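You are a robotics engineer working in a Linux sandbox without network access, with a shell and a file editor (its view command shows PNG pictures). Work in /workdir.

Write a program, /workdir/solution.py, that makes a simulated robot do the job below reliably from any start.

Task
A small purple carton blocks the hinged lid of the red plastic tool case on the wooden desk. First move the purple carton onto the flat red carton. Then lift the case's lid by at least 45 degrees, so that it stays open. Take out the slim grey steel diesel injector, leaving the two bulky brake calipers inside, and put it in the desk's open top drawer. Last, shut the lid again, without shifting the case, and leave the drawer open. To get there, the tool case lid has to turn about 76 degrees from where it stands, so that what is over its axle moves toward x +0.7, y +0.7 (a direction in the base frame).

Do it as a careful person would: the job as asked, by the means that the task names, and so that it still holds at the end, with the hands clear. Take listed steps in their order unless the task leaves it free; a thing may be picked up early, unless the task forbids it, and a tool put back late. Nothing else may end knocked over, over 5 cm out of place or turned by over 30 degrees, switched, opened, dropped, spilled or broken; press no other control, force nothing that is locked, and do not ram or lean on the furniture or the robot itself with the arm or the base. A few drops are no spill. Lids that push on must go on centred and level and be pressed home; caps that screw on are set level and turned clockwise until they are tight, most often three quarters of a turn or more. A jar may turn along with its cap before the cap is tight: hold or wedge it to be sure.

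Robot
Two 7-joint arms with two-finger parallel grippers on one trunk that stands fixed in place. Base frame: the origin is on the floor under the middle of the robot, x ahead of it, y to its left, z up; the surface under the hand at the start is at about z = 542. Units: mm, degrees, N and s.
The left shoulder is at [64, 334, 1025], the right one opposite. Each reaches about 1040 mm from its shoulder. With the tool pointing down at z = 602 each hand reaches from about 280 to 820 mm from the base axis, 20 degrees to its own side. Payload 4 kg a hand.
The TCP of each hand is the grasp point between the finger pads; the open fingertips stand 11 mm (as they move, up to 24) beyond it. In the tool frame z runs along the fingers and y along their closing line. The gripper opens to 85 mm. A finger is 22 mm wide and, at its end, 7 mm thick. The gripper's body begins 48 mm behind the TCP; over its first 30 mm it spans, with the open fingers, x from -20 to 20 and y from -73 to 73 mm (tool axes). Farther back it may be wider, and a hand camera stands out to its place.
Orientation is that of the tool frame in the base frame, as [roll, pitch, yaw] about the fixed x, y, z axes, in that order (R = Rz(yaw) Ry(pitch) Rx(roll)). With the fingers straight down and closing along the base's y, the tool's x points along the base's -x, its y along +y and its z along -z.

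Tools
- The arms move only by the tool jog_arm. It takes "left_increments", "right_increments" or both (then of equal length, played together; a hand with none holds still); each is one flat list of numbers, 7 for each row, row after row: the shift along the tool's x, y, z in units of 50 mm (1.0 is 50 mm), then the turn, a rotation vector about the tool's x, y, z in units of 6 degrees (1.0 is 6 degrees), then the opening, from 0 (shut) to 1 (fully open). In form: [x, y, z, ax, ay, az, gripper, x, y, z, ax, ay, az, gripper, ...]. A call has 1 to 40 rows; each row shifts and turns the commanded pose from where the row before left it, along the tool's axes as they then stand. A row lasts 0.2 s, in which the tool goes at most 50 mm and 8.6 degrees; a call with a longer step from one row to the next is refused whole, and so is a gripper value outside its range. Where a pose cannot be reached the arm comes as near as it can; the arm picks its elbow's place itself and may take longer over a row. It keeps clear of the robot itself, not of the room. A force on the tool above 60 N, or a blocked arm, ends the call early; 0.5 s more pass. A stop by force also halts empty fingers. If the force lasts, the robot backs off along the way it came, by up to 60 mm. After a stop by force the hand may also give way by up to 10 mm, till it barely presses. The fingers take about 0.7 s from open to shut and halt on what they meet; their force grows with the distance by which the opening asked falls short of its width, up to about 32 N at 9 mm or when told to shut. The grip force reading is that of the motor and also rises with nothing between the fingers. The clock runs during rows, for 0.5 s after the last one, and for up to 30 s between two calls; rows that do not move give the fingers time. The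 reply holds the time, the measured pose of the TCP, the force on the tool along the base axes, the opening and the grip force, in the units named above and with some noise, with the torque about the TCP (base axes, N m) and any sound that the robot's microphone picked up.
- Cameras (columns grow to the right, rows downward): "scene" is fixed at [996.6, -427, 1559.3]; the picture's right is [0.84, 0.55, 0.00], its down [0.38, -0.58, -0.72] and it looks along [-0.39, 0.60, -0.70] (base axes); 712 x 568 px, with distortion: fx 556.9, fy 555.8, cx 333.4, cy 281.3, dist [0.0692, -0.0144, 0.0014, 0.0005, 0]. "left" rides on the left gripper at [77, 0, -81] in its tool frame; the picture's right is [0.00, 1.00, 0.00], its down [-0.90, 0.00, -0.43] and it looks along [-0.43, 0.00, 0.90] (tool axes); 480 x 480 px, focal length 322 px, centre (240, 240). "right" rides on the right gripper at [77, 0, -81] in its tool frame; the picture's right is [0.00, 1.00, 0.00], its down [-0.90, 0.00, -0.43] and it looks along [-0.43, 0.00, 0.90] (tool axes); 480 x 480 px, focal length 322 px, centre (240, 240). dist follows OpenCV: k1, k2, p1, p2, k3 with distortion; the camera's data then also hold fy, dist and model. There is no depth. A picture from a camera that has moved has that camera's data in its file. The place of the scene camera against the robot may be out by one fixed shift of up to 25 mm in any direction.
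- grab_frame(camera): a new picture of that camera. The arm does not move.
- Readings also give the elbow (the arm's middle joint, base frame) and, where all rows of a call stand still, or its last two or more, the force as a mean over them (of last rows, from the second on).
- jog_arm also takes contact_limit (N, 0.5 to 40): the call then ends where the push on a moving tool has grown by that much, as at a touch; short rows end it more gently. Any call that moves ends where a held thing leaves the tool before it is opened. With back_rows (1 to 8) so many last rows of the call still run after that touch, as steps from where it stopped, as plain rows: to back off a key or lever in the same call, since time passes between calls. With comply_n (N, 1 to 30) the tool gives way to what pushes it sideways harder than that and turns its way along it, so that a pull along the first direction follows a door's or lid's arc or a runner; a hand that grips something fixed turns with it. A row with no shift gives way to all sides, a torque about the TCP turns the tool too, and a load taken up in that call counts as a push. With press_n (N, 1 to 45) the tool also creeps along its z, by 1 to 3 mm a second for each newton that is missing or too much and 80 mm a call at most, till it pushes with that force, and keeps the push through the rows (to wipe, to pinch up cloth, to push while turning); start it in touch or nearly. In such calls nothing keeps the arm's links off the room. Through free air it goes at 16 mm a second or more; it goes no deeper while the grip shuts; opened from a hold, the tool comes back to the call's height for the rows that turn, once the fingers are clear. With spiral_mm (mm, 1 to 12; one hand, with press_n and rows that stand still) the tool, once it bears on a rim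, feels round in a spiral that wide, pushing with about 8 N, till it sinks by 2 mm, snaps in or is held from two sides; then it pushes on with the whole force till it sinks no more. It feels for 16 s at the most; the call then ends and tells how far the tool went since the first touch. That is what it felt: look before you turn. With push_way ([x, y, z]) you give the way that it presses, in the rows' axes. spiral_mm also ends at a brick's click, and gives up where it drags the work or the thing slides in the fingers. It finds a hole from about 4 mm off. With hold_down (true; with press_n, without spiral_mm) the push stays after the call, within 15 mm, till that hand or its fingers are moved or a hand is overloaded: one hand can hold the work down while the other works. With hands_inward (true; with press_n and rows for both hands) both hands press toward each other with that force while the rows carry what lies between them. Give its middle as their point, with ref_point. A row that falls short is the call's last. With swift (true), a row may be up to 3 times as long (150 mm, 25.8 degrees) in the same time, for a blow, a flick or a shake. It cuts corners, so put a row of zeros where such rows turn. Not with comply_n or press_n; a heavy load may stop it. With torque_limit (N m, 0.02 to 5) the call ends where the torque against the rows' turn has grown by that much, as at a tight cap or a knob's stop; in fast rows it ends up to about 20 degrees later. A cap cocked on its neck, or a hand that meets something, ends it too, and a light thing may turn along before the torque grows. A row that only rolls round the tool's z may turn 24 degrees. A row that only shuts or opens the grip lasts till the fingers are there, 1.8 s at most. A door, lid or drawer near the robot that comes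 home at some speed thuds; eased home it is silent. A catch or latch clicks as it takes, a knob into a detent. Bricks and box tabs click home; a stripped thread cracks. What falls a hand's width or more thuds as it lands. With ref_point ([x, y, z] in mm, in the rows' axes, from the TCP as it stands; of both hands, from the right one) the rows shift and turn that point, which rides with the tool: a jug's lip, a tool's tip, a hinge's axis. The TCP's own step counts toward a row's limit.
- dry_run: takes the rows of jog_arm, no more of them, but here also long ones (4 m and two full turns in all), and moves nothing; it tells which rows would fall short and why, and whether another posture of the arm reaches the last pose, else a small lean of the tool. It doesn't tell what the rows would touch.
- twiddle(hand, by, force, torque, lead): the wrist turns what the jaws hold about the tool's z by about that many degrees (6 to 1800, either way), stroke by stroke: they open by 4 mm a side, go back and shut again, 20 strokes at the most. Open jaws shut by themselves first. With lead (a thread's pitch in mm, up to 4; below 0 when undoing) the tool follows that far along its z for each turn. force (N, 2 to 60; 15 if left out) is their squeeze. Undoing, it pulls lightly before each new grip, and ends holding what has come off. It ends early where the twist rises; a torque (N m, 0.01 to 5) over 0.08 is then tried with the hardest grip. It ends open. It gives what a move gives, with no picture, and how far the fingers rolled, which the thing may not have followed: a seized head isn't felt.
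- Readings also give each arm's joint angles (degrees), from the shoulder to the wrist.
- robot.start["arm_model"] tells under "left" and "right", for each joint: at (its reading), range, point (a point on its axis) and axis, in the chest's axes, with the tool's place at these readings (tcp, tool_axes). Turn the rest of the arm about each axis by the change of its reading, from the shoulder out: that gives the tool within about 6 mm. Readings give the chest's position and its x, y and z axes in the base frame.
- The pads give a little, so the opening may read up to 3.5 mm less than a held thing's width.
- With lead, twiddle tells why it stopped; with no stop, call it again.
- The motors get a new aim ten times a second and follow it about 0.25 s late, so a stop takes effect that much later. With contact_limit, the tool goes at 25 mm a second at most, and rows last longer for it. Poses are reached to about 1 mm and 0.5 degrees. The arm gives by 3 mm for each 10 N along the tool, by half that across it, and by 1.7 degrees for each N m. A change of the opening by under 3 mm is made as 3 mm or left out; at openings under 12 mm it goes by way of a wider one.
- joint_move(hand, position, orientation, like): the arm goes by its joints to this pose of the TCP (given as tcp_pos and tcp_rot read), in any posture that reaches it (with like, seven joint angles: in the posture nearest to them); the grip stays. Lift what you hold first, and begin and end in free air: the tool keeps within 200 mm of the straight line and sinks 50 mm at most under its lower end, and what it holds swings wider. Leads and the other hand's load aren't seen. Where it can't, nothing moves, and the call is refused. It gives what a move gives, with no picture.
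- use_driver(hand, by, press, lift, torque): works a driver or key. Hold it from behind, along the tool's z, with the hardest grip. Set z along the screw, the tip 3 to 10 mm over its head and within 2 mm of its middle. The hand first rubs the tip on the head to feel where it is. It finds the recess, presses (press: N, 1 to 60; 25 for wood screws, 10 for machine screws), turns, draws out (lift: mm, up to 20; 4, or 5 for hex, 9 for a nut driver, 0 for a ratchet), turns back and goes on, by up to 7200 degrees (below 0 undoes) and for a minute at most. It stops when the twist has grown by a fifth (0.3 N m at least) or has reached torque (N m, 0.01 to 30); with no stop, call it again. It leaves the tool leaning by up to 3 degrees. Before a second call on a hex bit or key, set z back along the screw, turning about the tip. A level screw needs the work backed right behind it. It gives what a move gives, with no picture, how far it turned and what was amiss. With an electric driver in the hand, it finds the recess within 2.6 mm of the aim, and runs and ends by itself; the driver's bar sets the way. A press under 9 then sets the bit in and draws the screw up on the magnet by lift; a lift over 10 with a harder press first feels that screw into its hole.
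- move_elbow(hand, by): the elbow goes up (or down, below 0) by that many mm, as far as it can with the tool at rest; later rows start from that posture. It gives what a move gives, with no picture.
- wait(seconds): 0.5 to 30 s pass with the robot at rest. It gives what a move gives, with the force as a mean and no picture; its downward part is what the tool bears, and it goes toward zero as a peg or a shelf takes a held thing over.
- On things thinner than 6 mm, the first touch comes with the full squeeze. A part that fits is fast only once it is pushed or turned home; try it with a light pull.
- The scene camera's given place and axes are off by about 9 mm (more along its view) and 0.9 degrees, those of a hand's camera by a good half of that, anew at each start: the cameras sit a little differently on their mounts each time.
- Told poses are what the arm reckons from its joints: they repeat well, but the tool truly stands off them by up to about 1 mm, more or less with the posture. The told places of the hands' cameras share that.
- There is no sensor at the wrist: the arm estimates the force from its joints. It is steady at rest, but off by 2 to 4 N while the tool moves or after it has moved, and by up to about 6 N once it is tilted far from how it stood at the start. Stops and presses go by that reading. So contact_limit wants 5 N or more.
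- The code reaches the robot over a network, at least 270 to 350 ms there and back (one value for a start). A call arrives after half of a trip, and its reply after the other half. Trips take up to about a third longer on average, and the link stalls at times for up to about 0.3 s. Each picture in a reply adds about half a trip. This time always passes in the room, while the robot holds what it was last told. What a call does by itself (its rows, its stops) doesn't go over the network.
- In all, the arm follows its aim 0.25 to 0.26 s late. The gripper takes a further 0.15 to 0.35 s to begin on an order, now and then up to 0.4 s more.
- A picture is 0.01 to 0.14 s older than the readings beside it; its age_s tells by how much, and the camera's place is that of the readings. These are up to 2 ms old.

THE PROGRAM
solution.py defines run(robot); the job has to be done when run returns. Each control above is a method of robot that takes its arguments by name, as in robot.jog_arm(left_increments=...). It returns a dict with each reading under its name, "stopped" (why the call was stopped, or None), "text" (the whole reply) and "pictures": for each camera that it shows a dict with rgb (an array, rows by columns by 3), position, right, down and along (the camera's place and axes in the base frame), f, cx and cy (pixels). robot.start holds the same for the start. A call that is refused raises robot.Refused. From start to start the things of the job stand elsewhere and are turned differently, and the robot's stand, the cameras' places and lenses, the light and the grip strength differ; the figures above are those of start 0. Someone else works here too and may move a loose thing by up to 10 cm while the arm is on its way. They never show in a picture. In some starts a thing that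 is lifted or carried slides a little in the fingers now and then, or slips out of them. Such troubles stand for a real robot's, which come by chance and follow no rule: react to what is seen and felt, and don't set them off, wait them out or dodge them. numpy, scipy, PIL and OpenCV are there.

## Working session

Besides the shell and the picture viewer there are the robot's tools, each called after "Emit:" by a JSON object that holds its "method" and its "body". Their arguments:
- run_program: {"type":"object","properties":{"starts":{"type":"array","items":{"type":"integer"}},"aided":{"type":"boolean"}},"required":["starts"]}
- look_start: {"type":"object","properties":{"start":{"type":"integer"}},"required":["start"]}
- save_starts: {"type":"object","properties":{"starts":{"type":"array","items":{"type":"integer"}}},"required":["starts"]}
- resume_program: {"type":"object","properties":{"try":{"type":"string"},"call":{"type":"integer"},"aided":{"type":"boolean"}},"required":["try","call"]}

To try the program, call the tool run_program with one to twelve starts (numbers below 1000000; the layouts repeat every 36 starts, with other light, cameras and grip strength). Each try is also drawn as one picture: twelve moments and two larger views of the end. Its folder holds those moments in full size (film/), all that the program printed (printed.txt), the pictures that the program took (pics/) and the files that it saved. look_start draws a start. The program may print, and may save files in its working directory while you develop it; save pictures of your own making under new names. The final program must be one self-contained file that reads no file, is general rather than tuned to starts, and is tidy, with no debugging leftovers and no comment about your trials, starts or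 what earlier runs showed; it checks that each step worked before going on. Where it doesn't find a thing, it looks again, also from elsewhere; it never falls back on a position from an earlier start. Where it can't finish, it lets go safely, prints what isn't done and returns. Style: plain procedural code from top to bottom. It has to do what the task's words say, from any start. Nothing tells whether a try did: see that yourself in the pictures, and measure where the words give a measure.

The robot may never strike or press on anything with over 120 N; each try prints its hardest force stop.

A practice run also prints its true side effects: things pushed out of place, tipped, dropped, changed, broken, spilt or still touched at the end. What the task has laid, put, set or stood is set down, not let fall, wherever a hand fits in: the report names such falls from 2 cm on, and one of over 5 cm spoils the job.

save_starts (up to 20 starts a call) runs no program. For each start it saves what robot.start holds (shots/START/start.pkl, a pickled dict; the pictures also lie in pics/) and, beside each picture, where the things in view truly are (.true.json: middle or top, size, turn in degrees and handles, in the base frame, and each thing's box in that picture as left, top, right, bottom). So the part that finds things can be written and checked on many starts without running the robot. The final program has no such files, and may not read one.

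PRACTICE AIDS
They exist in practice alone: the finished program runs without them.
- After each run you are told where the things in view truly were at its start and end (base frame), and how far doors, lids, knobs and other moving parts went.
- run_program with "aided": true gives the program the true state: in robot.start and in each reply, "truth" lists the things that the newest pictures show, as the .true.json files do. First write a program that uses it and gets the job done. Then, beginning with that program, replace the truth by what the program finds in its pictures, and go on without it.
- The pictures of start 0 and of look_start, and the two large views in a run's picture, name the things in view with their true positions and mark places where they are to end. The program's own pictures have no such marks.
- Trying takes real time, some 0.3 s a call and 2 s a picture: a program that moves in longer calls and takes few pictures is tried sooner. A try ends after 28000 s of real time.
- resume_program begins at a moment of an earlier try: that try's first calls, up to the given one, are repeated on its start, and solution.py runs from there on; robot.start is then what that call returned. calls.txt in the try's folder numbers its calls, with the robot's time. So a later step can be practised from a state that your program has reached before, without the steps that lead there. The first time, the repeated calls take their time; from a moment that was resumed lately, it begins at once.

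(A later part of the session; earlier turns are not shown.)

Emit:
{"method": "run_program", "body": {"starts": [0,1,4,5,17,18,19,20,24,25,27,30], "aided": true}}

```text
start 0: the program ran to its end; ended at 356 s after 139 calls; force stops 0; side effects: test nozzle was dropped, not set down; diesel injector was let fall 6 cm into its place; picture: runs/021_start0/film.png
truly, at the start (base frame, mm): box of stem seals middle [807.0, 132.0, 864.0], turned 173.0 degrees; box of piston rings middle [644.0, 273.0, 757.0], turned 25.0 degrees; tool case lid middle [855.0, 77.0, 830.0], turned to -0.0 degrees (shut 0.0, open 105.0); wooden desk top drawer top [531.0, 45.0, 542.0], turned -45.0 degrees; can of copper grease middle [240.0, 549.0, 1249.0], turned -44.0 degrees; brake caliper middle [356.0, 454.0, 957.0], turned -45.0 degrees; brake caliper middle [249.0, 560.0, 957.0], turned -44.0 degrees
truly, at the end (base frame, mm): box of stem seals middle [643.0, 273.0, 800.0], turned -172.0 degrees; box of piston rings middle [644.0, 273.0, 757.0], turned 25.0 degrees; tool case lid middle [855.0, 77.0, 830.0], turned to -0.0 degrees (shut 0.0, open 105.0); diesel injector middle [527.0, 169.0, 555.0], turned 146.0 degrees; wooden desk top drawer top [531.0, 45.0, 542.0], turned -45.0 degrees; can of copper grease middle [240.0, 549.0, 1249.0], turned -44.0 degrees
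truly, parts that move: tool case lid turns from 0 (shut) to 105 (open) degrees: -0 at the start, -0 to 78.2 on the way, -0 at the end; wooden desk top drawer slides from 0 (shut) to 332 (open) mm: 260 at the start, 260 to 260.1 on the way, 260.1 at the end; wooden desk bottom drawer slides from 0 (shut) to 332 (open) mm: 0 at the start, 0 to 0 on the way, 0 at the end; second spray bottle trigger turns from 0 (shut) to 20 (open) degrees: -0 at the start, -0 to -0 on the way, -0 at the end

start 1: the program ran to its end; ended at 327 s after 126 calls; force stops 0; side effects: none; picture: runs/021_start1/film.png
truly, at the start (base frame, mm): box of stem seals middle [869.0, -50.0, 864.0], turned -101.0 degrees; box of piston rings middle [564.0, 254.0, 757.0], turned -62.0 degrees; tool case lid middle [855.0, 77.0, 830.0], turned to -0.0 degrees (shut 0.0, open 105.0); wooden desk top drawer top [602.0, 45.0, 542.0], turned -45.0 degrees; can of copper grease middle [311.0, 549.0, 1249.0], turned -44.0 degrees; brake caliper middle [427.0, 454.0, 957.0], turned -45.0 degrees; can of copper grease middle [247.0, 612.0, 1249.0], turned -43.0 degrees; brake caliper middle [320.0, 560.0, 957.0], turned -44.0 degrees
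truly, at the end (base frame, mm): box of stem seals middle [574.0, 258.0, 800.0], turned -122.0 degrees; box of piston rings middle [564.0, 254.0, 757.0], turned -62.0 degrees; tool case lid middle [855.0, 77.0, 830.0], turned to -0.0 degrees (shut 0.0, open 105.0); diesel injector middle [518.0, 38.0, 555.0], turned -33.0 degrees; wooden desk top drawer top [602.0, 45.0, 542.0], turned -45.0 degrees; can of copper grease middle [311.0, 549.0, 1249.0], turned -44.0 degrees; can of copper grease middle [247.0, 612.0, 1249.0], turned -43.0 degrees; can of copper grease middle [182.0, 674.0, 1249.0], turned -45.0 degrees; brake caliper middle [427.0, 454.0, 957.0], turned -45.0 degrees
truly, parts that move: tool case lid turns from 0 (shut) to 105 (open) degrees: -0 at the start, -0 to 77.9 on the way, -0 at the end; wooden desk top drawer slides from 0 (shut) to 332 (open) mm: 260 at the start, 260 to 260 on the way, 260 at the end; second spray bottle trigger turns from 0 (shut) to 20 (open) degrees: -0 at the start, -0 to -0 on the way, -0 at the end

start 4: the program ran to its end; ended at 418 s after 152 calls; force stops 0; side effects: none; picture: runs/021_start4/film.png
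truly, at the start (base frame, mm): box of stem seals middle [751.0, -465.0, 864.0], turned 91.0 degrees; box of piston rings middle [626.0, -273.0, 757.0], turned 64.0 degrees; tool case lid middle [777.0, -550.0, 830.0], turned to -0.0 degrees (shut 0.0, open 105.0); wooden desk top drawer top [457.0, -344.0, 542.0], turned -90.0 degrees; brake caliper middle [622.0, 69.0, 957.0], turned -90.0 degrees; can of copper grease middle [608.0, 218.0, 1249.0], turned -89.0 degrees; brake caliper middle [622.0, 220.0, 957.0], turned -89.0 degrees; can of copper grease middle [607.0, 308.0, 1249.0], turned -88.0 degrees
truly, at the end (base frame, mm): box of stem seals middle [628.0, -270.0, 800.0], turned 145.0 degrees; box of piston rings middle [626.0, -273.0, 757.0], turned 64.0 degrees; tool case lid middle [777.0, -550.0, 830.0], turned to -0.0 degrees (shut 0.0, open 105.0); diesel injector middle [394.0, -276.0, 555.0], turned 140.0 degrees; wooden desk top drawer top [457.0, -344.0, 542.0], turned -90.0 degrees; can of copper grease middle [608.0, 218.0, 1249.0], turned -89.0 degrees; can of copper grease middle [607.0, 308.0, 1249.0], turned -88.0 degrees
truly, parts that move: tool case lid turns from 0 (shut) to 105 (open) degrees: -0 at the start, -0 to 78.2 on the way, -0 at the end; second spray bottle trigger turns from 0 (shut) to 20 (open) degrees: -0 at the start, -0 to -0 on the way, -0 at the end; wooden desk top drawer slides from 0 (shut) to 332 (open) mm: 260 at the start, 260 to 260 on the way, 260 at the end; wooden desk bottom drawer slides from 0 (shut) to 332 (open) mm: 0 at the start, 0 to 0 on the way, 0 at the end

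start 5: the program ran to its end; ended at 396 s after 151 calls; force stops 0; side effects: none; picture: runs/021_start5/film.png
truly, at the start (base frame, mm): box of stem seals middle [843.0, 117.0, 864.0], turned 123.0 degrees; box of piston rings middle [625.0, 215.0, 757.0], turned 130.0 degrees; tool case lid middle [886.0, 108.0, 830.0], turned to -0.0 degrees (shut 0.0, open 105.0); wooden desk top drawer top [531.0, 45.0, 542.0], turned -45.0 degrees; can of copper grease middle [240.0, 549.0, 1249.0], turned -44.0 degrees; brake caliper middle [356.0, 454.0, 957.0], turned -45.0 degrees; can of copper grease middle [176.0, 612.0, 1249.0], turned -43.0 degrees
truly, at the end (base frame, mm): box of stem seals middle [623.0, 220.0, 800.0], turned -173.0 degrees; box of piston rings middle [625.0, 215.0, 757.0], turned 130.0 degrees; tool case lid middle [886.0, 108.0, 830.0], turned to -0.0 degrees (shut 0.0, open 105.0); diesel injector middle [441.0, 24.0, 582.0], turned 45.0 degrees; wooden desk top drawer top [531.0, 45.0, 542.0], turned -45.0 degrees; can of copper grease middle [240.0, 549.0, 1249.0], turned -44.0 degrees; can of copper grease middle [176.0, 612.0, 1249.0], turned -43.0 degrees
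truly, parts that move: tool case lid turns from 0 (shut) to 105 (open) degrees: -0 at the start, -0 to 78.3 on the way, -0 at the end; second spray bottle trigger turns from 0 (shut) to 20 (open) degrees: -0 at the start, -0 to -0 on the way, -0 at the end; spray bottle trigger turns from 0 (shut) to 20 (open) degrees: -0 at the start, -0 to -0 on the way, -0 at the end; wooden desk top drawer slides from 0 (shut) to 332 (open) mm: 260 at the start, 260 to 260 on the way, 260 at the end; wooden desk bottom drawer slides from 0 (shut) to 332 (open) mm: 0 at the start, 0 to 0 on the way, 0 at the end

start 17: the program ran to its end; ended at 313 s after 129 calls; force stops 0; side effects: none; picture: runs/021_start17/film.png
truly, at the start (base frame, mm): box of stem seals middle [892.0, -41.0, 864.0], turned 47.0 degrees; box of piston rings middle [503.0, 218.0, 757.0], turned -41.0 degrees; tool case lid middle [791.0, 13.0, 830.0], turned to -0.0 degrees (shut 0.0, open 105.0); wooden desk top drawer top [531.0, 45.0, 542.0], turned -45.0 degrees; brake caliper middle [356.0, 454.0, 957.0], turned -45.0 degrees
truly, at the end (base frame, mm): box of stem seals middle [503.0, 220.0, 800.0], turned 47.0 degrees; box of piston rings middle [503.0, 218.0, 757.0], turned -41.0 degrees; tool case lid middle [791.0, 13.0, 830.0], turned to -0.0 degrees (shut 0.0, open 105.0); diesel injector middle [442.0, 26.0, 555.0], turned 135.0 degrees; wooden desk top drawer top [531.0, 45.0, 542.0], turned -45.0 degrees
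truly, parts that move: tool case lid turns from 0 (shut) to 105 (open) degrees: -0 at the start, -0 to 78.1 on the way, -0 at the end; second spray bottle trigger turns from 0 (shut) to 20 (open) degrees: -0 at the start, -0 to -0 on the way, -0 at the end; wooden desk top drawer slides from 0 (shut) to 332 (open) mm: 260 at the start, 260 to 260 on the way, 260 at the end; spray bottle trigger turns from 0 (shut) to 20 (open) degrees: -0 at the start, -0 to -0 on the way, -0 at the end

start 18: the program ran to its end; ended at 313 s after 122 calls; force stops 0; side effects: none; picture: runs/021_start18/film.png
truly, at the start (base frame, mm): box of stem seals middle [798.0, 50.0, 864.0], turned 58.0 degrees; box of piston rings middle [655.0, 216.0, 757.0], turned 150.0 degrees; tool case lid middle [859.0, 10.0, 830.0], turned to -0.0 degrees (shut 0.0, open 105.0); wooden desk top drawer top [602.0, 45.0, 542.0], turned -45.0 degrees; brake caliper middle [427.0, 454.0, 957.0], turned -45.0 degrees; can of copper grease middle [311.0, 549.0, 1249.0], turned -44.0 degrees
truly, at the end (base frame, mm): box of stem seals middle [655.0, 216.0, 800.0], turned 58.0 degrees; box of piston rings middle [655.0, 216.0, 757.0], turned 150.0 degrees; tool case lid middle [859.0, 10.0, 830.0], turned to -0.0 degrees (shut 0.0, open 105.0); diesel injector middle [526.0, 30.0, 582.0], turned -1.0 degrees; wooden desk top drawer top [602.0, 45.0, 542.0], turned -45.0 degrees; can of copper grease middle [311.0, 549.0, 1249.0], turned -44.0 degrees; can of copper grease middle [247.0, 612.0, 1249.0], turned -43.0 degrees; brake caliper middle [427.0, 454.0, 957.0], turned -45.0 degrees
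truly, parts that move: tool case lid turns from 0 (shut) to 105 (open) degrees: -0 at the start, -0 to 78.6 on the way, -0 at the end; second spray bottle trigger turns from 0 (shut) to 20 (open) degrees: -0 at the start, -0 to -0 on the way, -0 at the end; wooden desk top drawer slides from 0 (shut) to 332 (open) mm: 260 at the start, 260 to 260 on the way, 260 at the end; spray bottle trigger turns from 0 (shut) to 20 (open) degrees: -0 at the start, -0 to -0 on the way, -0 at the end

start 19: the program ran to its end; ended at 352 s after 132 calls; force stops 0; side effects: none; picture: runs/021_start19/film.png
truly, at the start (base frame, mm): box of stem seals middle [880.0, 75.0, 864.0], turned -11.0 degrees; box of piston rings middle [618.0, 179.0, 757.0], turned -108.0 degrees; tool case lid middle [890.0, 41.0, 830.0], turned to -0.0 degrees (shut 0.0, open 105.0); wooden desk top drawer top [567.0, 9.0, 542.0], turned -45.0 degrees; can of copper grease middle [276.0, 513.0, 1249.0], turned -44.0 degrees; brake caliper middle [391.0, 418.0, 957.0], turned -45.0 degrees; can of copper grease middle [212.0, 576.0, 1249.0], turned -43.0 degrees
truly, at the end (base frame, mm): box of stem seals middle [618.0, 180.0, 800.0], turned 4.0 degrees; box of piston rings middle [618.0, 179.0, 757.0], turned -108.0 degrees; tool case lid middle [890.0, 41.0, 830.0], turned to -0.0 degrees (shut 0.0, open 105.0); diesel injector middle [488.0, -1.0, 555.0], turned -12.0 degrees; wooden desk top drawer top [567.0, 9.0, 542.0], turned -45.0 degrees; can of copper grease middle [276.0, 513.0, 1249.0], turned -44.0 degrees; can of copper grease middle [212.0, 576.0, 1249.0], turned -43.0 degrees
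truly, parts that move: tool case lid turns from 0 (shut) to 105 (open) degrees: -0 at the start, -0 to 77.9 on the way, -0 at the end; second spray bottle trigger turns from 0 (shut) to 20 (open) degrees: -0 at the start, -0 to -0 on the way, -0 at the end; wooden desk top drawer slides from 0 (shut) to 332 (open) mm: 260 at the start, 260 to 260 on the way, 260 at the end; spray bottle trigger turns from 0 (shut) to 20 (open) degrees: -0 at the start, -0 to -0 on the way, -0 at the end

start 20: the program ran to its end; ended at 335 s after 128 calls; force stops 0; side effects: none; picture: runs/021_start20/film.png
truly, at the start (base frame, mm): box of stem seals middle [775.0, -765.0, 864.0], turned -129.0 degrees; box of piston rings middle [597.0, -429.0, 757.0], turned -108.0 degrees; tool case lid middle [709.0, -708.0, 830.0], turned to -0.0 degrees (shut 0.0, open 105.0); wooden desk top drawer top [508.0, -444.0, 542.0], turned -90.0 degrees; can of copper grease middle [658.0, 118.0, 1249.0], turned -89.0 degrees; brake caliper middle [672.0, -31.0, 957.0], turned -90.0 degrees; can of copper grease middle [657.0, 208.0, 1249.0], turned -88.0 degrees; brake caliper middle [672.0, 120.0, 957.0], turned -89.0 degrees
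truly, at the end (base frame, mm): box of stem seals middle [597.0, -429.0, 800.0], turned -129.0 degrees; box of piston rings middle [597.0, -429.0, 757.0], turned -108.0 degrees; tool case lid middle [709.0, -708.0, 830.0], turned to -0.0 degrees (shut 0.0, open 105.0); diesel injector middle [444.0, -393.0, 582.0], turned 45.0 degrees; wooden desk top drawer top [508.0, -444.0, 542.0], turned -90.0 degrees
truly, parts that move: tool case lid turns from 0 (shut) to 105 (open) degrees: -0 at the start, -0 to 77.9 on the way, -0 at the end; second spray bottle trigger turns from 0 (shut) to 20 (open) degrees: -0 at the start, -0 to -0 on the way, -0 at the end; wooden desk top drawer slides from 0 (shut) to 332 (open) mm: 260 at the start, 260 to 260 on the way, 260 at the end

start 24: the program ran to its end; ended at 415 s after 172 calls; force stops 0; side effects: none; picture: runs/021_start24/film.png
truly, at the start (base frame, mm): box of stem seals middle [845.0, 163.0, 864.0], turned -75.0 degrees; box of piston rings middle [504.0, 173.0, 757.0], turned 45.0 degrees; tool case lid middle [881.0, 103.0, 830.0], turned to -0.0 degrees (shut 0.0, open 105.0); wooden desk top drawer top [531.0, 45.0, 542.0], turned -45.0 degrees; brake caliper middle [356.0, 454.0, 957.0], turned -45.0 degrees; can of copper grease middle [240.0, 549.0, 1249.0], turned -44.0 degrees; brake caliper middle [249.0, 560.0, 957.0], turned -44.0 degrees
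truly, at the end (base frame, mm): box of stem seals middle [503.0, 174.0, 800.0], turned -76.0 degrees; box of piston rings middle [504.0, 173.0, 757.0], turned 45.0 degrees; tool case lid middle [882.0, 103.0, 830.0], turned to -0.0 degrees (shut 0.0, open 105.0); diesel injector middle [451.0, 38.0, 555.0], turned 101.0 degrees; wooden desk top drawer top [531.0, 45.0, 542.0], turned -45.0 degrees; can of copper grease middle [240.0, 549.0, 1249.0], turned -44.0 degrees; can of copper grease middle [176.0, 612.0, 1249.0], turned -43.0 degrees
truly, parts that move: tool case lid turns from 0 (shut) to 105 (open) degrees: -0 at the start, -0 to 77.5 on the way, -0 at the end; wooden desk top drawer slides from 0 (shut) to 332 (open) mm: 260 at the start, 260 to 260 on the way, 260 at the end

start 25: the program ran to its end; ended at 358 s after 133 calls; force stops 0; side effects: none; picture: runs/021_start25/film.png
truly, at the start (base frame, mm): box of stem seals middle [829.0, 104.0, 864.0], turned -19.0 degrees; box of piston rings middle [513.0, 221.0, 757.0], turned -135.0 degrees; tool case lid middle [812.0, 34.0, 830.0], turned to -0.0 degrees (shut 0.0, open 105.0); wooden desk top drawer top [567.0, 80.0, 542.0], turned -45.0 degrees; brake caliper middle [391.0, 489.0, 957.0], turned -45.0 degrees; can of copper grease middle [276.0, 584.0, 1249.0], turned -44.0 degrees
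truly, at the end (base frame, mm): box of stem seals middle [512.0, 222.0, 800.0], turned -19.0 degrees; box of piston rings middle [513.0, 221.0, 757.0], turned -135.0 degrees; tool case lid middle [812.0, 34.0, 830.0], turned to -0.0 degrees (shut 0.0, open 105.0); diesel injector middle [473.0, 57.0, 582.0], turned 43.0 degrees; wooden desk top drawer top [567.0, 80.0, 542.0], turned -45.0 degrees; can of copper grease middle [276.0, 584.0, 1249.0], turned -44.0 degrees; can of copper grease middle [212.0, 647.0, 1249.0], turned -43.0 degrees
truly, parts that move: tool case lid turns from 0 (shut) to 105 (open) degrees: -0 at the start, -0 to 78.2 on the way, -0 at the end; second spray bottle trigger turns from 0 (shut) to 20 (open) degrees: -0 at the start, -0 to -0 on the way, -0 at the end; wooden desk top drawer slides from 0 (shut) to 332 (open) mm: 260 at the start, 260 to 260 on the way, 260 at the end; spray bottle trigger turns from 0 (shut) to 20 (open) degrees: -0 at the start, -0 to -0 on the way, -0 at the end

start 27: the program ran to its end; ended at 322 s after 123 calls; force stops 0; side effects: none; picture: runs/021_start27/film.png
truly, at the start (base frame, mm): box of stem seals middle [888.0, -64.0, 864.0], turned 159.0 degrees; box of piston rings middle [696.0, 162.0, 757.0], turned 22.0 degrees; tool case lid middle [879.0, -19.0, 830.0], turned to -0.0 degrees (shut 0.0, open 105.0); wooden desk top drawer top [531.0, 45.0, 542.0], turned -45.0 degrees; brake caliper middle [356.0, 454.0, 957.0], turned -45.0 degrees; can of copper grease middle [240.0, 549.0, 1249.0], turned -44.0 degrees
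truly, at the end (base frame, mm): box of stem seals middle [698.0, 162.0, 800.0], turned 175.0 degrees; box of piston rings middle [696.0, 163.0, 757.0], turned 22.0 degrees; tool case lid middle [879.0, -19.0, 830.0], turned to -0.0 degrees (shut 0.0, open 105.0); diesel injector middle [411.0, 20.0, 555.0], turned 91.0 degrees; wooden desk top drawer top [531.0, 45.0, 542.0], turned -45.0 degrees; can of copper grease middle [240.0, 549.0, 1249.0], turned -44.0 degrees; can of copper grease middle [176.0, 612.0, 1249.0], turned -43.0 degrees
truly, parts that move: tool case lid turns from 0 (shut) to 105 (open) degrees: -0 at the start, -0 to 78.6 on the way, -0 at the end; second spray bottle trigger turns from 0 (shut) to 20 (open) degrees: -0 at the start, -0 to -0 on the way, -0 at the end; wooden desk top drawer slides from 0 (shut) to 332 (open) mm: 260 at the start, 260 to 260 on the way, 260 at the end; wooden desk bottom drawer slides from 0 (shut) to 332 (open) mm: 0 at the start, 0 to 0 on the way, 0 at the end; spray bottle trigger turns from 0 (shut) to 20 (open) degrees: -0 at the start, -0 to -0 on the way, -0 at the end

start 30: the program ran to its end; ended at 385 s after 149 calls; force stops 0; side effects: none; picture: runs/021_start30/film.png
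truly, at the start (base frame, mm): box of stem seals middle [832.0, 197.0, 864.0], turned -172.0 degrees; box of piston rings middle [574.0, 218.0, 757.0], turned 80.0 degrees; tool case lid middle [859.0, 81.0, 830.0], turned to -0.0 degrees (shut 0.0, open 105.0); wooden desk top drawer top [531.0, 45.0, 542.0], turned -45.0 degrees; brake caliper middle [356.0, 454.0, 957.0], turned -45.0 degrees; can of copper grease middle [240.0, 549.0, 1249.0], turned -44.0 degrees
truly, at the end (base frame, mm): box of stem seals middle [574.0, 219.0, 800.0], turned -172.0 degrees; box of piston rings middle [574.0, 218.0, 757.0], turned 80.0 degrees; tool case lid middle [859.0, 81.0, 830.0], turned to -0.0 degrees (shut 0.0, open 105.0); diesel injector middle [449.0, 37.0, 555.0], turned 81.0 degrees; wooden desk top drawer top [531.0, 45.0, 542.0], turned -45.0 degrees; can of copper grease middle [240.0, 549.0, 1249.0], turned -44.0 degrees; can of copper grease middle [176.0, 612.0, 1249.0], turned -43.0 degrees
truly, parts that move: tool case lid turns from 0 (shut) to 105 (open) degrees: -0 at the start, -0 to 78.4 on the way, -0 at the end; second spray bottle trigger turns from 0 (shut) to 20 (open) degrees: -0 at the start, -0 to -0 on the way, -0 at the end; spray bottle trigger turns from 0 (shut) to 20 (open) degrees: -0 at the start, -0 to -0 on the way, -0 at the end; wooden desk top drawer slides from 0 (shut) to 332 (open) mm: 260 at the start, 260 to 260 on the way, 260 at the end; wooden desk bottom drawer slides from 0 (shut) to 332 (open) mm: 0 at the start, 0 to 0 on the way, 0 at the end
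```

```bash
cd /workdir && sed -n '/LAID/,/shut_lid/p' runs/021_start0/printed.txt | cut -c1-230
```

```text
LAID
68 t166 joi r move_injector:1384>move_injector:1297>look_in_drawer:1270>look_at:430>begin:410 [628  -8 856] F [-0.8 -0.1 -0.3] o 70.3 0.0 dq 32.4 
69 t170 joi r move_injector:1384>move_injector:1297>look_in_drawer:1270>look_at:430>begin:410 [394 -62 850] F [ 0.5  0.2 -0.2] o 70.3 0.0 dq 0.8 
70 t172 jog r move_injector:1384>move_injector:1297>look_in_drawer:1270>look_at:430>begin:411>set_grip:377 [394 -62 849] F [0.  0.3 0. ] o 85.1 0.0 err 0.4 dq 1.6 
71 pic right move_injector:1384>move_injector:1297>look_in_drawer:1270>look_at:431
72 t176 joi r move_injector:1384>move_injector:1298>find_injector:1287>look_for_injector:1275>look_at:430>begin:410 [673 -59 901] F [-1.6 -0.3 -0.7] o 85.1 0.1 dq 1.5 
73 t180 joi r move_injector:1384>move_injector:1298>find_injector:1287>look_for_injector:1275>look_at:430>begin:410 [780   2 967] F [-0.2 -0.1  0.5] o 85.1 0.0 dq 0.6 
74 pic right move_injector:1384>move_injector:1298>find_injector:1287>look_for_injector:1275>look_at:431
75 t185 joi r move_injector:1384>move_injector:1298>find_injector:1287>look_for_injector:1279>look_at:430>begin:410 [760 -26 930] F [ 0.2  0.5 -1.2] o 85.1 0.1 dq 0.8 
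76 t188 joi r move_injector:1384>move_injector:1298>find_injector:1287>look_for_injector:1279>look_at:430>begin:410 [697  49 928] F [ 0.1 -0.8 -1.1] o 85.1 0.0 dq 1.7 
77 pic right move_injector:1384>move_injector:1298>find_injector:1287>look_for_injector:1279>look_at:431
V see_injector [778.  43. 758.] off [ 0.1 -0.   0.1] case [-206.   30.  -41.] yaw -30 tilt 89 true [-206.   30.  -41.] yaw -31 tilt 90
78 t194 joi r move_injector:1384>move_injector:1309>pick:967>begin:410 [746  52 897] F [ 0.7  0.3 -0.5] o 85.1 0.0 dq 1.4 
79 t196 jog r move_injector:1384>move_injector:1309>pick:967>begin:411>set_grip:377 [746  53 897] F [ 0.4  0.5 -0.6] o 40.3 0.1 err 0.7 dq 0.1 
80 t198 jog r move_injector:1384>move_injector:1309>pick:968 [766  50 837] F [ 0.3  0.1 -0.2] o 40.3 0.0 err 1.0 dq 0.4 
81 pic right move_injector:1384>move_injector:1309>pick:969>check:962
V follow_injector [778.  44. 758.] off [0.2 1.2 0.1] case [-205.   31.  -41.] yaw -30 tilt 89 true [-206.   30.  -41.] yaw -31 tilt 90
82 t202 jog r move_injector:1384>move_injector:1309>pick:972 [783  50 778] F [-0.3  0.1  0.9] o 40.3 0.0 err 1.0 dq 0.4 
83 pic right move_injector:1384>move_injector:1309>pick:973>check:962
V follow_injector [778.  46. 758.] off [-0.3  2.7  0.1] case [-204.   33.  -41.] yaw -30 tilt 89 true [-206.   30.  -41.] yaw -31 tilt 90
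84 t204 jog r move_injector:1384>move_injector:1309>pick:974>set_grip:377 [783  50 781] F [-1.2 -0.8  2.6] o 27.0 31.6 err 2.4 dq 0.2 
85 t207 jog r move_injector:1384>move_injector:1309>pick:976 [783  48 859] F [-0.5  0.  -4.3] o 25.8 31.3 err 2.4 dq 0.6 
86 t211 jog r move_injector:1384>move_injector:1310>carry:987 [450  43 862] F [-0.2 -0.1 -0.4] o 18.6 2.0 err 1.3 dq 0.4 
87 t211 jog r move_injector:1384>move_injector:1315 [450  43 863] F [ 0.  -0.5 -0.2] o 0.0 23.1 err 18.4 dq 4.1 heard: thud STOP stopped in row 1 (right hand): the held thing left the tool; the commanded pose is now the measured o
88 t214 joi r move_injector:1384>move_injector:1317>look_in_drawer:1270>look_at:430>begin:410 [395 -63 850] F [0.1 1.8 0.4] o 0.0 23.0 dq 2.8 
89 t216 jog r move_injector:1384>move_injector:1317>look_in_drawer:1270>look_at:430>begin:411>set_grip:377 [394 -62 849] F [0.1 0.7 0.6] o 85.1 0.1 err 1.2 dq 0.3 
90 pic right move_injector:1384>move_injector:1317>look_in_drawer:1270>look_at:431
V see_injector None off None  true [-296.  296. -244.] yaw 11 tilt 90
91 t220 joi r move_injector:1384>move_injector:1317>find_injector:1287>look_for_injector:1275>look_at:430>begin:410 [669 -56 898] F [-0.7 -0.3 -0.2] o 85.1 0.0 dq 0.9 
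92 t224 joi r move_injector:1384>move_injector:1317>find_injector:1287>look_for_injector:1275>look_at:430>begin:410 [781   2 968] F [-0.2 -0.1  0.2] o 85.1 0.0 dq 2.8 
93 pic right move_injector:1384>move_injector:1317>find_injector:1287>look_for_injector:1275>look_at:431
94 t228 joi r move_injector:1384>move_injector:1317>find_injector:1288>look_in_drawer:1270>look_at:430>begin:410 [670 -51 902] F [-0.7  0.5 -0.2] o 85.1 0.0 dq 0.6 
95 t231 joi r move_injector:1384>move_injector:1317>find_injector:1288>look_in_drawer:1270>look_at:430>begin:410 [394 -61 850] F [-0.5  0.3  0.8] o 85.1 0.0 dq 0.6 
96 pic right move_injector:1384>move_injector:1317>find_injector:1288>look_in_drawer:1270>look_at:431
V see_injector None off None  true [-296.  296. -244.] yaw 11 tilt 90
97 t236 joi r move_injector:1384>move_injector:1317>find_injector:1290>look_for_injector:1275>look_at:430>begin:410 [ 579 -118  894] F [-0.2 -0.4 -0.5] o 85.1 0.1 dq 0.5 
98 t239 joi r move_injector:1384>move_injector:1317>find_injector:1290>look_for_injector:1275>look_at:430>begin:410 [ 673 -104  967] F [-0.5  0.6  0.7] o 85.1 0.0 dq 0.6 
99 pic right move_injector:1384>move_injector:1317>find_injector:1290>look_for_injector:1275>look_at:431
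100 t243 joi r move_injector:1384>move_injector:1317>find_injector:1290>look_for_injector:1275>look_at:430>begin:410 [512 146 929] F [0.8 0.6 0.5] o 85.1 0.0 dq 1.0 
101 pic right move_injector:1384>move_injector:1317>find_injector:1290>look_for_injector:1275>look_at:431
102 t247 joi r move_injector:1384>move_injector:1317>find_injector:1290>look_for_injector:1275>look_at:430>begin:410 [ 688 -102  929] F [0.2 0.5 0.3] o 85.1 0.1 dq 0.7 
103 pic right move_injector:1384>move_injector:1317>find_injector:1290>look_for_injector:1275>look_at:431
104 t250 joi r move_injector:1384>move_injector:1317>find_injector:1287>look_for_injector:1275>look_at:430>begin:410 [780   2 967] F [-0.1  0.  -0.1] o 85.1 0.0 dq 0.5 
105 pic right move_injector:1384>move_injector:1317>find_injector:1287>look_for_injector:1275>look_at:431
106 t254 joi r move_injector:1384>move_injector:1317>find_injector:1288>look_in_drawer:1270>look_at:430>begin:410 [ 550  -64 1242] F [-0.6 -0.1  0.5] o 85.1 0.1 dq 1.1 
107 t258 joi r move_injector:1384>move_injector:1317>find_injector:1288>look_in_drawer:1270>look_at:430>begin:410 [ 247  222 1091] F [0.6 0.9 1.9] o 85.1 0.0 dq 4.7 
108 t261 joi r move_injector:1384>move_injector:1317>find_injector:1288>look_in_drawer:1270>look_at:430>begin:410 [226 200 885] F [0.7 1.3 0.5] o 85.1 0.0 dq 0.9 
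109 t264 joi r move_injector:1384>move_injector:1317>find_injector:1288>look_in_drawer:1270>look_at:430>begin:410 [266  -6 795] F [ 0.1  0.6 -0.7] o 85.1 0.0 dq 0.8 
110 pic right move_injector:1384>move_injector:1317>find_injector:1288>look_in_drawer:1270>look_at:431
V see_injector [503. 154. 581.] off [-24.2 -15.2  26.2] case [-324.  303. -218.] yaw -86 tilt 23 true [-296.  296. -244.] yaw 11 tilt 90
111 t269 joi r shut_lid:1208>measure_lid:918>look_at:430>begin:410 [ 546   62 1116] F [-1.6  1.8 -1.8] o 85.1 0.1 dq 0.8 
```

```bash
cd /workdir && for r in runs/021_*; do echo == $r; sed -n '/LAID/,$p' $r/printed.txt | grep -E "^V (see_inj|follow)|Trouble|held thing|pick.*STOP|done" | sed -E 's/\[ *[0-9-]+\. +[0-9-]+\. +[0-9]+\.\] off/off/; s/_injector//' | cut -c1-150; done
```

```text
== runs/021_start0
V see off [ 0.1 -0.   0.1] case [-206.   30.  -41.] yaw -30 tilt 89 true [-206.   30.  -41.] yaw -31 tilt 90
V follow off [0.2 1.2 0.1] case [-205.   31.  -41.] yaw -30 tilt 89 true [-206.   30.  -41.] yaw -31 tilt 90
V follow off [-0.3  2.7  0.1] case [-204.   33.  -41.] yaw -30 tilt 89 true [-206.   30.  -41.] yaw -31 tilt 90
87 t211 jog r move:1384>move_injector:1315 [450  43 863] F [ 0.  -0.5 -0.2] o 0.0 23.1 err 18.4 dq 4.1 heard: thud STOP stopped in row 1 (right hand):
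V see None off None  true [-296.  296. -244.] yaw 11 tilt 90
V see None off None  true [-296.  296. -244.] yaw 11 tilt 90
V see off [-24.2 -15.2  26.2] case [-324.  303. -218.] yaw -86 tilt 23 true [-296.  296. -244.] yaw 11 tilt 90
The job is done.
== runs/021_start1
V see off [-0.8 -1.1  0. ] case [-204.   20.  -41.] yaw 24 tilt 89 true [-203.   21.  -41.] yaw 23 tilt 90
V follow off [ 0.2 -1.4  0. ] case [-204.   19.  -41.] yaw 24 tilt 89 true [-203.   21.  -41.] yaw 23 tilt 90
V follow off [-0.3 -0.9  0. ] case [-204.   20.  -41.] yaw 24 tilt 89 true [-203.   21.  -41.] yaw 23 tilt 90
V see off [-0.9 -3.8 15.9] case [-396.  208. -228.] yaw 11 tilt 52 true [-393.  210. -244.] yaw 12 tilt 90
The job is done.
== runs/021_start17
V see off [ 1.  -1.4  0. ] case [-204.   37.  -41.] yaw 0 tilt 89 true [-203.   39.  -41.] yaw -1 tilt 90
V follow off [ 1.3 -1.2  0. ] case [-203.   37.  -41.] yaw 0 tilt 89 true [-203.   39.  -41.] yaw -1 tilt 90
V follow off [ 2.6 -1.8  0. ] case [-203.   36.  -41.] yaw 0 tilt 89 true [-203.   39.  -41.] yaw -1 tilt 90
V see off [-1.5 -2.3 14.5] case [-369.  253. -230.] yaw -2 tilt 55 true [-367.  254. -244.] yaw 0 tilt 90
The job is done.
== runs/021_start18
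V see off [-1.1 -1.   0.2] case [-206.    8.  -14.] yaw -24 tilt 2 true [-205.    8.  -14.] yaw -88 tilt 0
V follow off [ 1.4 -0.2  0.2] case [-204.    7.  -14.] yaw -24 tilt 2 true [-205.    8.  -14.] yaw -88 tilt 0
V follow off [ 1.4 -2.2  0.2] case [-205.    5.  -14.] yaw -24 tilt 2 true [-205.    8.  -14.] yaw -88 tilt 0
V see off [ 0.5 -1.3  0.1] case [-350.  247. -217.] yaw -50 tilt 1 true [-349.  248. -217.] yaw 44 tilt 0
The job is done.
== runs/021_start19
== runs/021_start20
V see off [-1.   0.4  0.2] case [-201.   58.  -14.] yaw 7 tilt 2 true [-200.   57.  -14.] yaw 85 tilt 0
V follow off [1.1 0.2 0.2] case [-199.   58.  -14.] yaw 7 tilt 2 true [-200.   57.  -14.] yaw 85 tilt 0
V follow off [ 3.4 -0.1  0.2] case [-197.   57.  -14.] yaw 7 tilt 2 true [-200.   57.  -14.] yaw 85 tilt 0
V see off [ 0.5 -0.9  0.4] case [-390.  314. -217.] yaw 10 tilt 5 true [-391.  314. -217.] yaw -44 tilt 0
The job is done.
== runs/021_start24
V see None off None  true [-352.  152.  -46.] yaw -13 tilt 90
V see off [ 1.2 -0.3  0. ] case [-351.  151.  -46.] yaw -12 tilt 89 true [-352.  152.  -46.] yaw -13 tilt 90
V follow off [ 0.5 -0.6  0. ] case [-352.  151.  -46.] yaw -12 tilt 89 true [-352.  152.  -46.] yaw -13 tilt 90
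V follow off [ 0.  -1.2  0. ] case [-353.  151.  -46.] yaw -12 tilt 89 true [-352.  152.  -46.] yaw -13 tilt 90
105 t243 jog r move:1384>move_injector:1309>pick:976 [614  47 830] F [ 0.9  0.  -0.5] o 0.0 18.4 err 27.9 dq 3.5 STOP stopped in row 6 (right hand): t
V see None off None  true [-347.  142.  -46.] yaw -6 tilt 90
V see off [ 2.  -0.8  0.8] case [-346.  141.  -45.] yaw -4 tilt 83 true [-347.  142.  -46.] yaw -6 tilt 90
V follow off [ 1.1 -1.5  0.8] case [-347.  141.  -45.] yaw -4 tilt 83 true [-347.  142.  -46.] yaw -6 tilt 90
V follow off [ 1.2 -1.5  0.8] case [-347.  141.  -45.] yaw -4 tilt 83 true [-347.  142.  -46.] yaw -6 tilt 90
V see off [-1.5 -3.9 13.2] case [-480.  259. -231.] yaw -40 tilt 58 true [-476.  261. -244.] yaw -34 tilt 90
The job is done.
== runs/021_start25
V see off [-1.   0.4  0.3] case [-194.   15.  -14.] yaw -15 tilt 3 true [-193.   14.  -14.] yaw -82 tilt 0
V follow off [1.1 1.2 0.3] case [-192.   14.  -14.] yaw -15 tilt 3 true [-193.   14.  -14.] yaw -82 tilt 0
V follow off [3.1 2.8 0.3] case [-189.   14.  -14.] yaw -15 tilt 3 true [-193.   14.  -14.] yaw -82 tilt 0
V see off [-0.  -0.3  0.1] case [-353.  252. -217.] yaw -44 tilt 0 true [-353.  252. -217.] yaw 88 tilt 0
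The job is done.
== runs/021_start27
V see off [ 3.5 -1.  -3.1] case [-214.   23.  -21.] yaw -7 tilt 44 true [-216.   26.  -18.] yaw 82 tilt 45
V follow off [ 4.  -0.8 -3.1] case [-213.   23.  -21.] yaw -7 tilt 44 true [-216.   26.  -18.] yaw 82 tilt 45
V follow off [ 2.4 -3.  -3.1] case [-216.   22.  -21.] yaw -7 tilt 44 true [-216.   26.  -18.] yaw 82 tilt 45
V see off [ 0.8 -1.8  5.4] case [-432.  359. -239.] yaw -46 tilt 72 true [-431.  361. -244.] yaw -44 tilt 90
The job is done.
== runs/021_start30
V see off [-1.6 -0.1  0. ] case [-207.   13.  -41.] yaw 34 tilt 89 true [-206.   12.  -41.] yaw 36 tilt 90
V follow off [-0.7 -2.1  0. ] case [-208.   11.  -41.] yaw 35 tilt 89 true [-206.   12.  -41.] yaw 36 tilt 90
V follow off [-0.7 -1.8  0. ] case [-208.   11.  -41.] yaw 35 tilt 89 true [-206.   12.  -41.] yaw 36 tilt 90
V see off [-0.8 -0.9  6.3] case [-450.  257. -238.] yaw -50 tilt 70 true [-449.  257. -244.] yaw -53 tilt 90
The job is done.
== runs/021_start4
V see None off None 
V see None off None  true [-302.  191.  -46.] yaw 19 tilt 90
V see off [0.4 2.7 0. ] case [-301.  194.  -46.] yaw 19 tilt 89 true [-302.  191.  -46.] yaw 19 tilt 90
V follow off [1.6 2.1 0. ] case [-300.  193.  -46.] yaw 19 tilt 89 true [-302.  191.  -46.] yaw 19 tilt 90
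V follow off [1.6 2.6 0. ] case [-300.  194.  -46.] yaw 19 tilt 89 true [-302.  191.  -46.] yaw 19 tilt 90
V see off [ 1.2 -0.4  3. ] case [-510.  273. -241.] yaw 48 tilt 78 true [-511.  274. -244.] yaw 50 tilt 90
The job is done.
== runs/021_start5
V see None off None  true [-317.  150.  -19.] yaw -85 tilt 0
V see None off None  true [-317.  150.  -19.] yaw -85 tilt 0
V see off [-0.2  1.5  0. ] case [-316.  151.  -19.] yaw -39 tilt 0 true [-317.  150.  -19.] yaw -85 tilt 0
V follow off [2.  1.8 0. ] case [-314.  150.  -19.] yaw -39 tilt 0 true [-317.  150.  -19.] yaw -85 tilt 0
V follow off [2.6 1.8 0. ] case [-314.  149.  -19.] yaw -39 tilt 0 true [-317.  150.  -19.] yaw -85 tilt 0
V see off [ 1.7 -0.7  0.1] case [-502.  254. -217.] yaw -45 tilt 0 true [-502.  256. -217.] yaw 89 tilt 0
The job is done.
```

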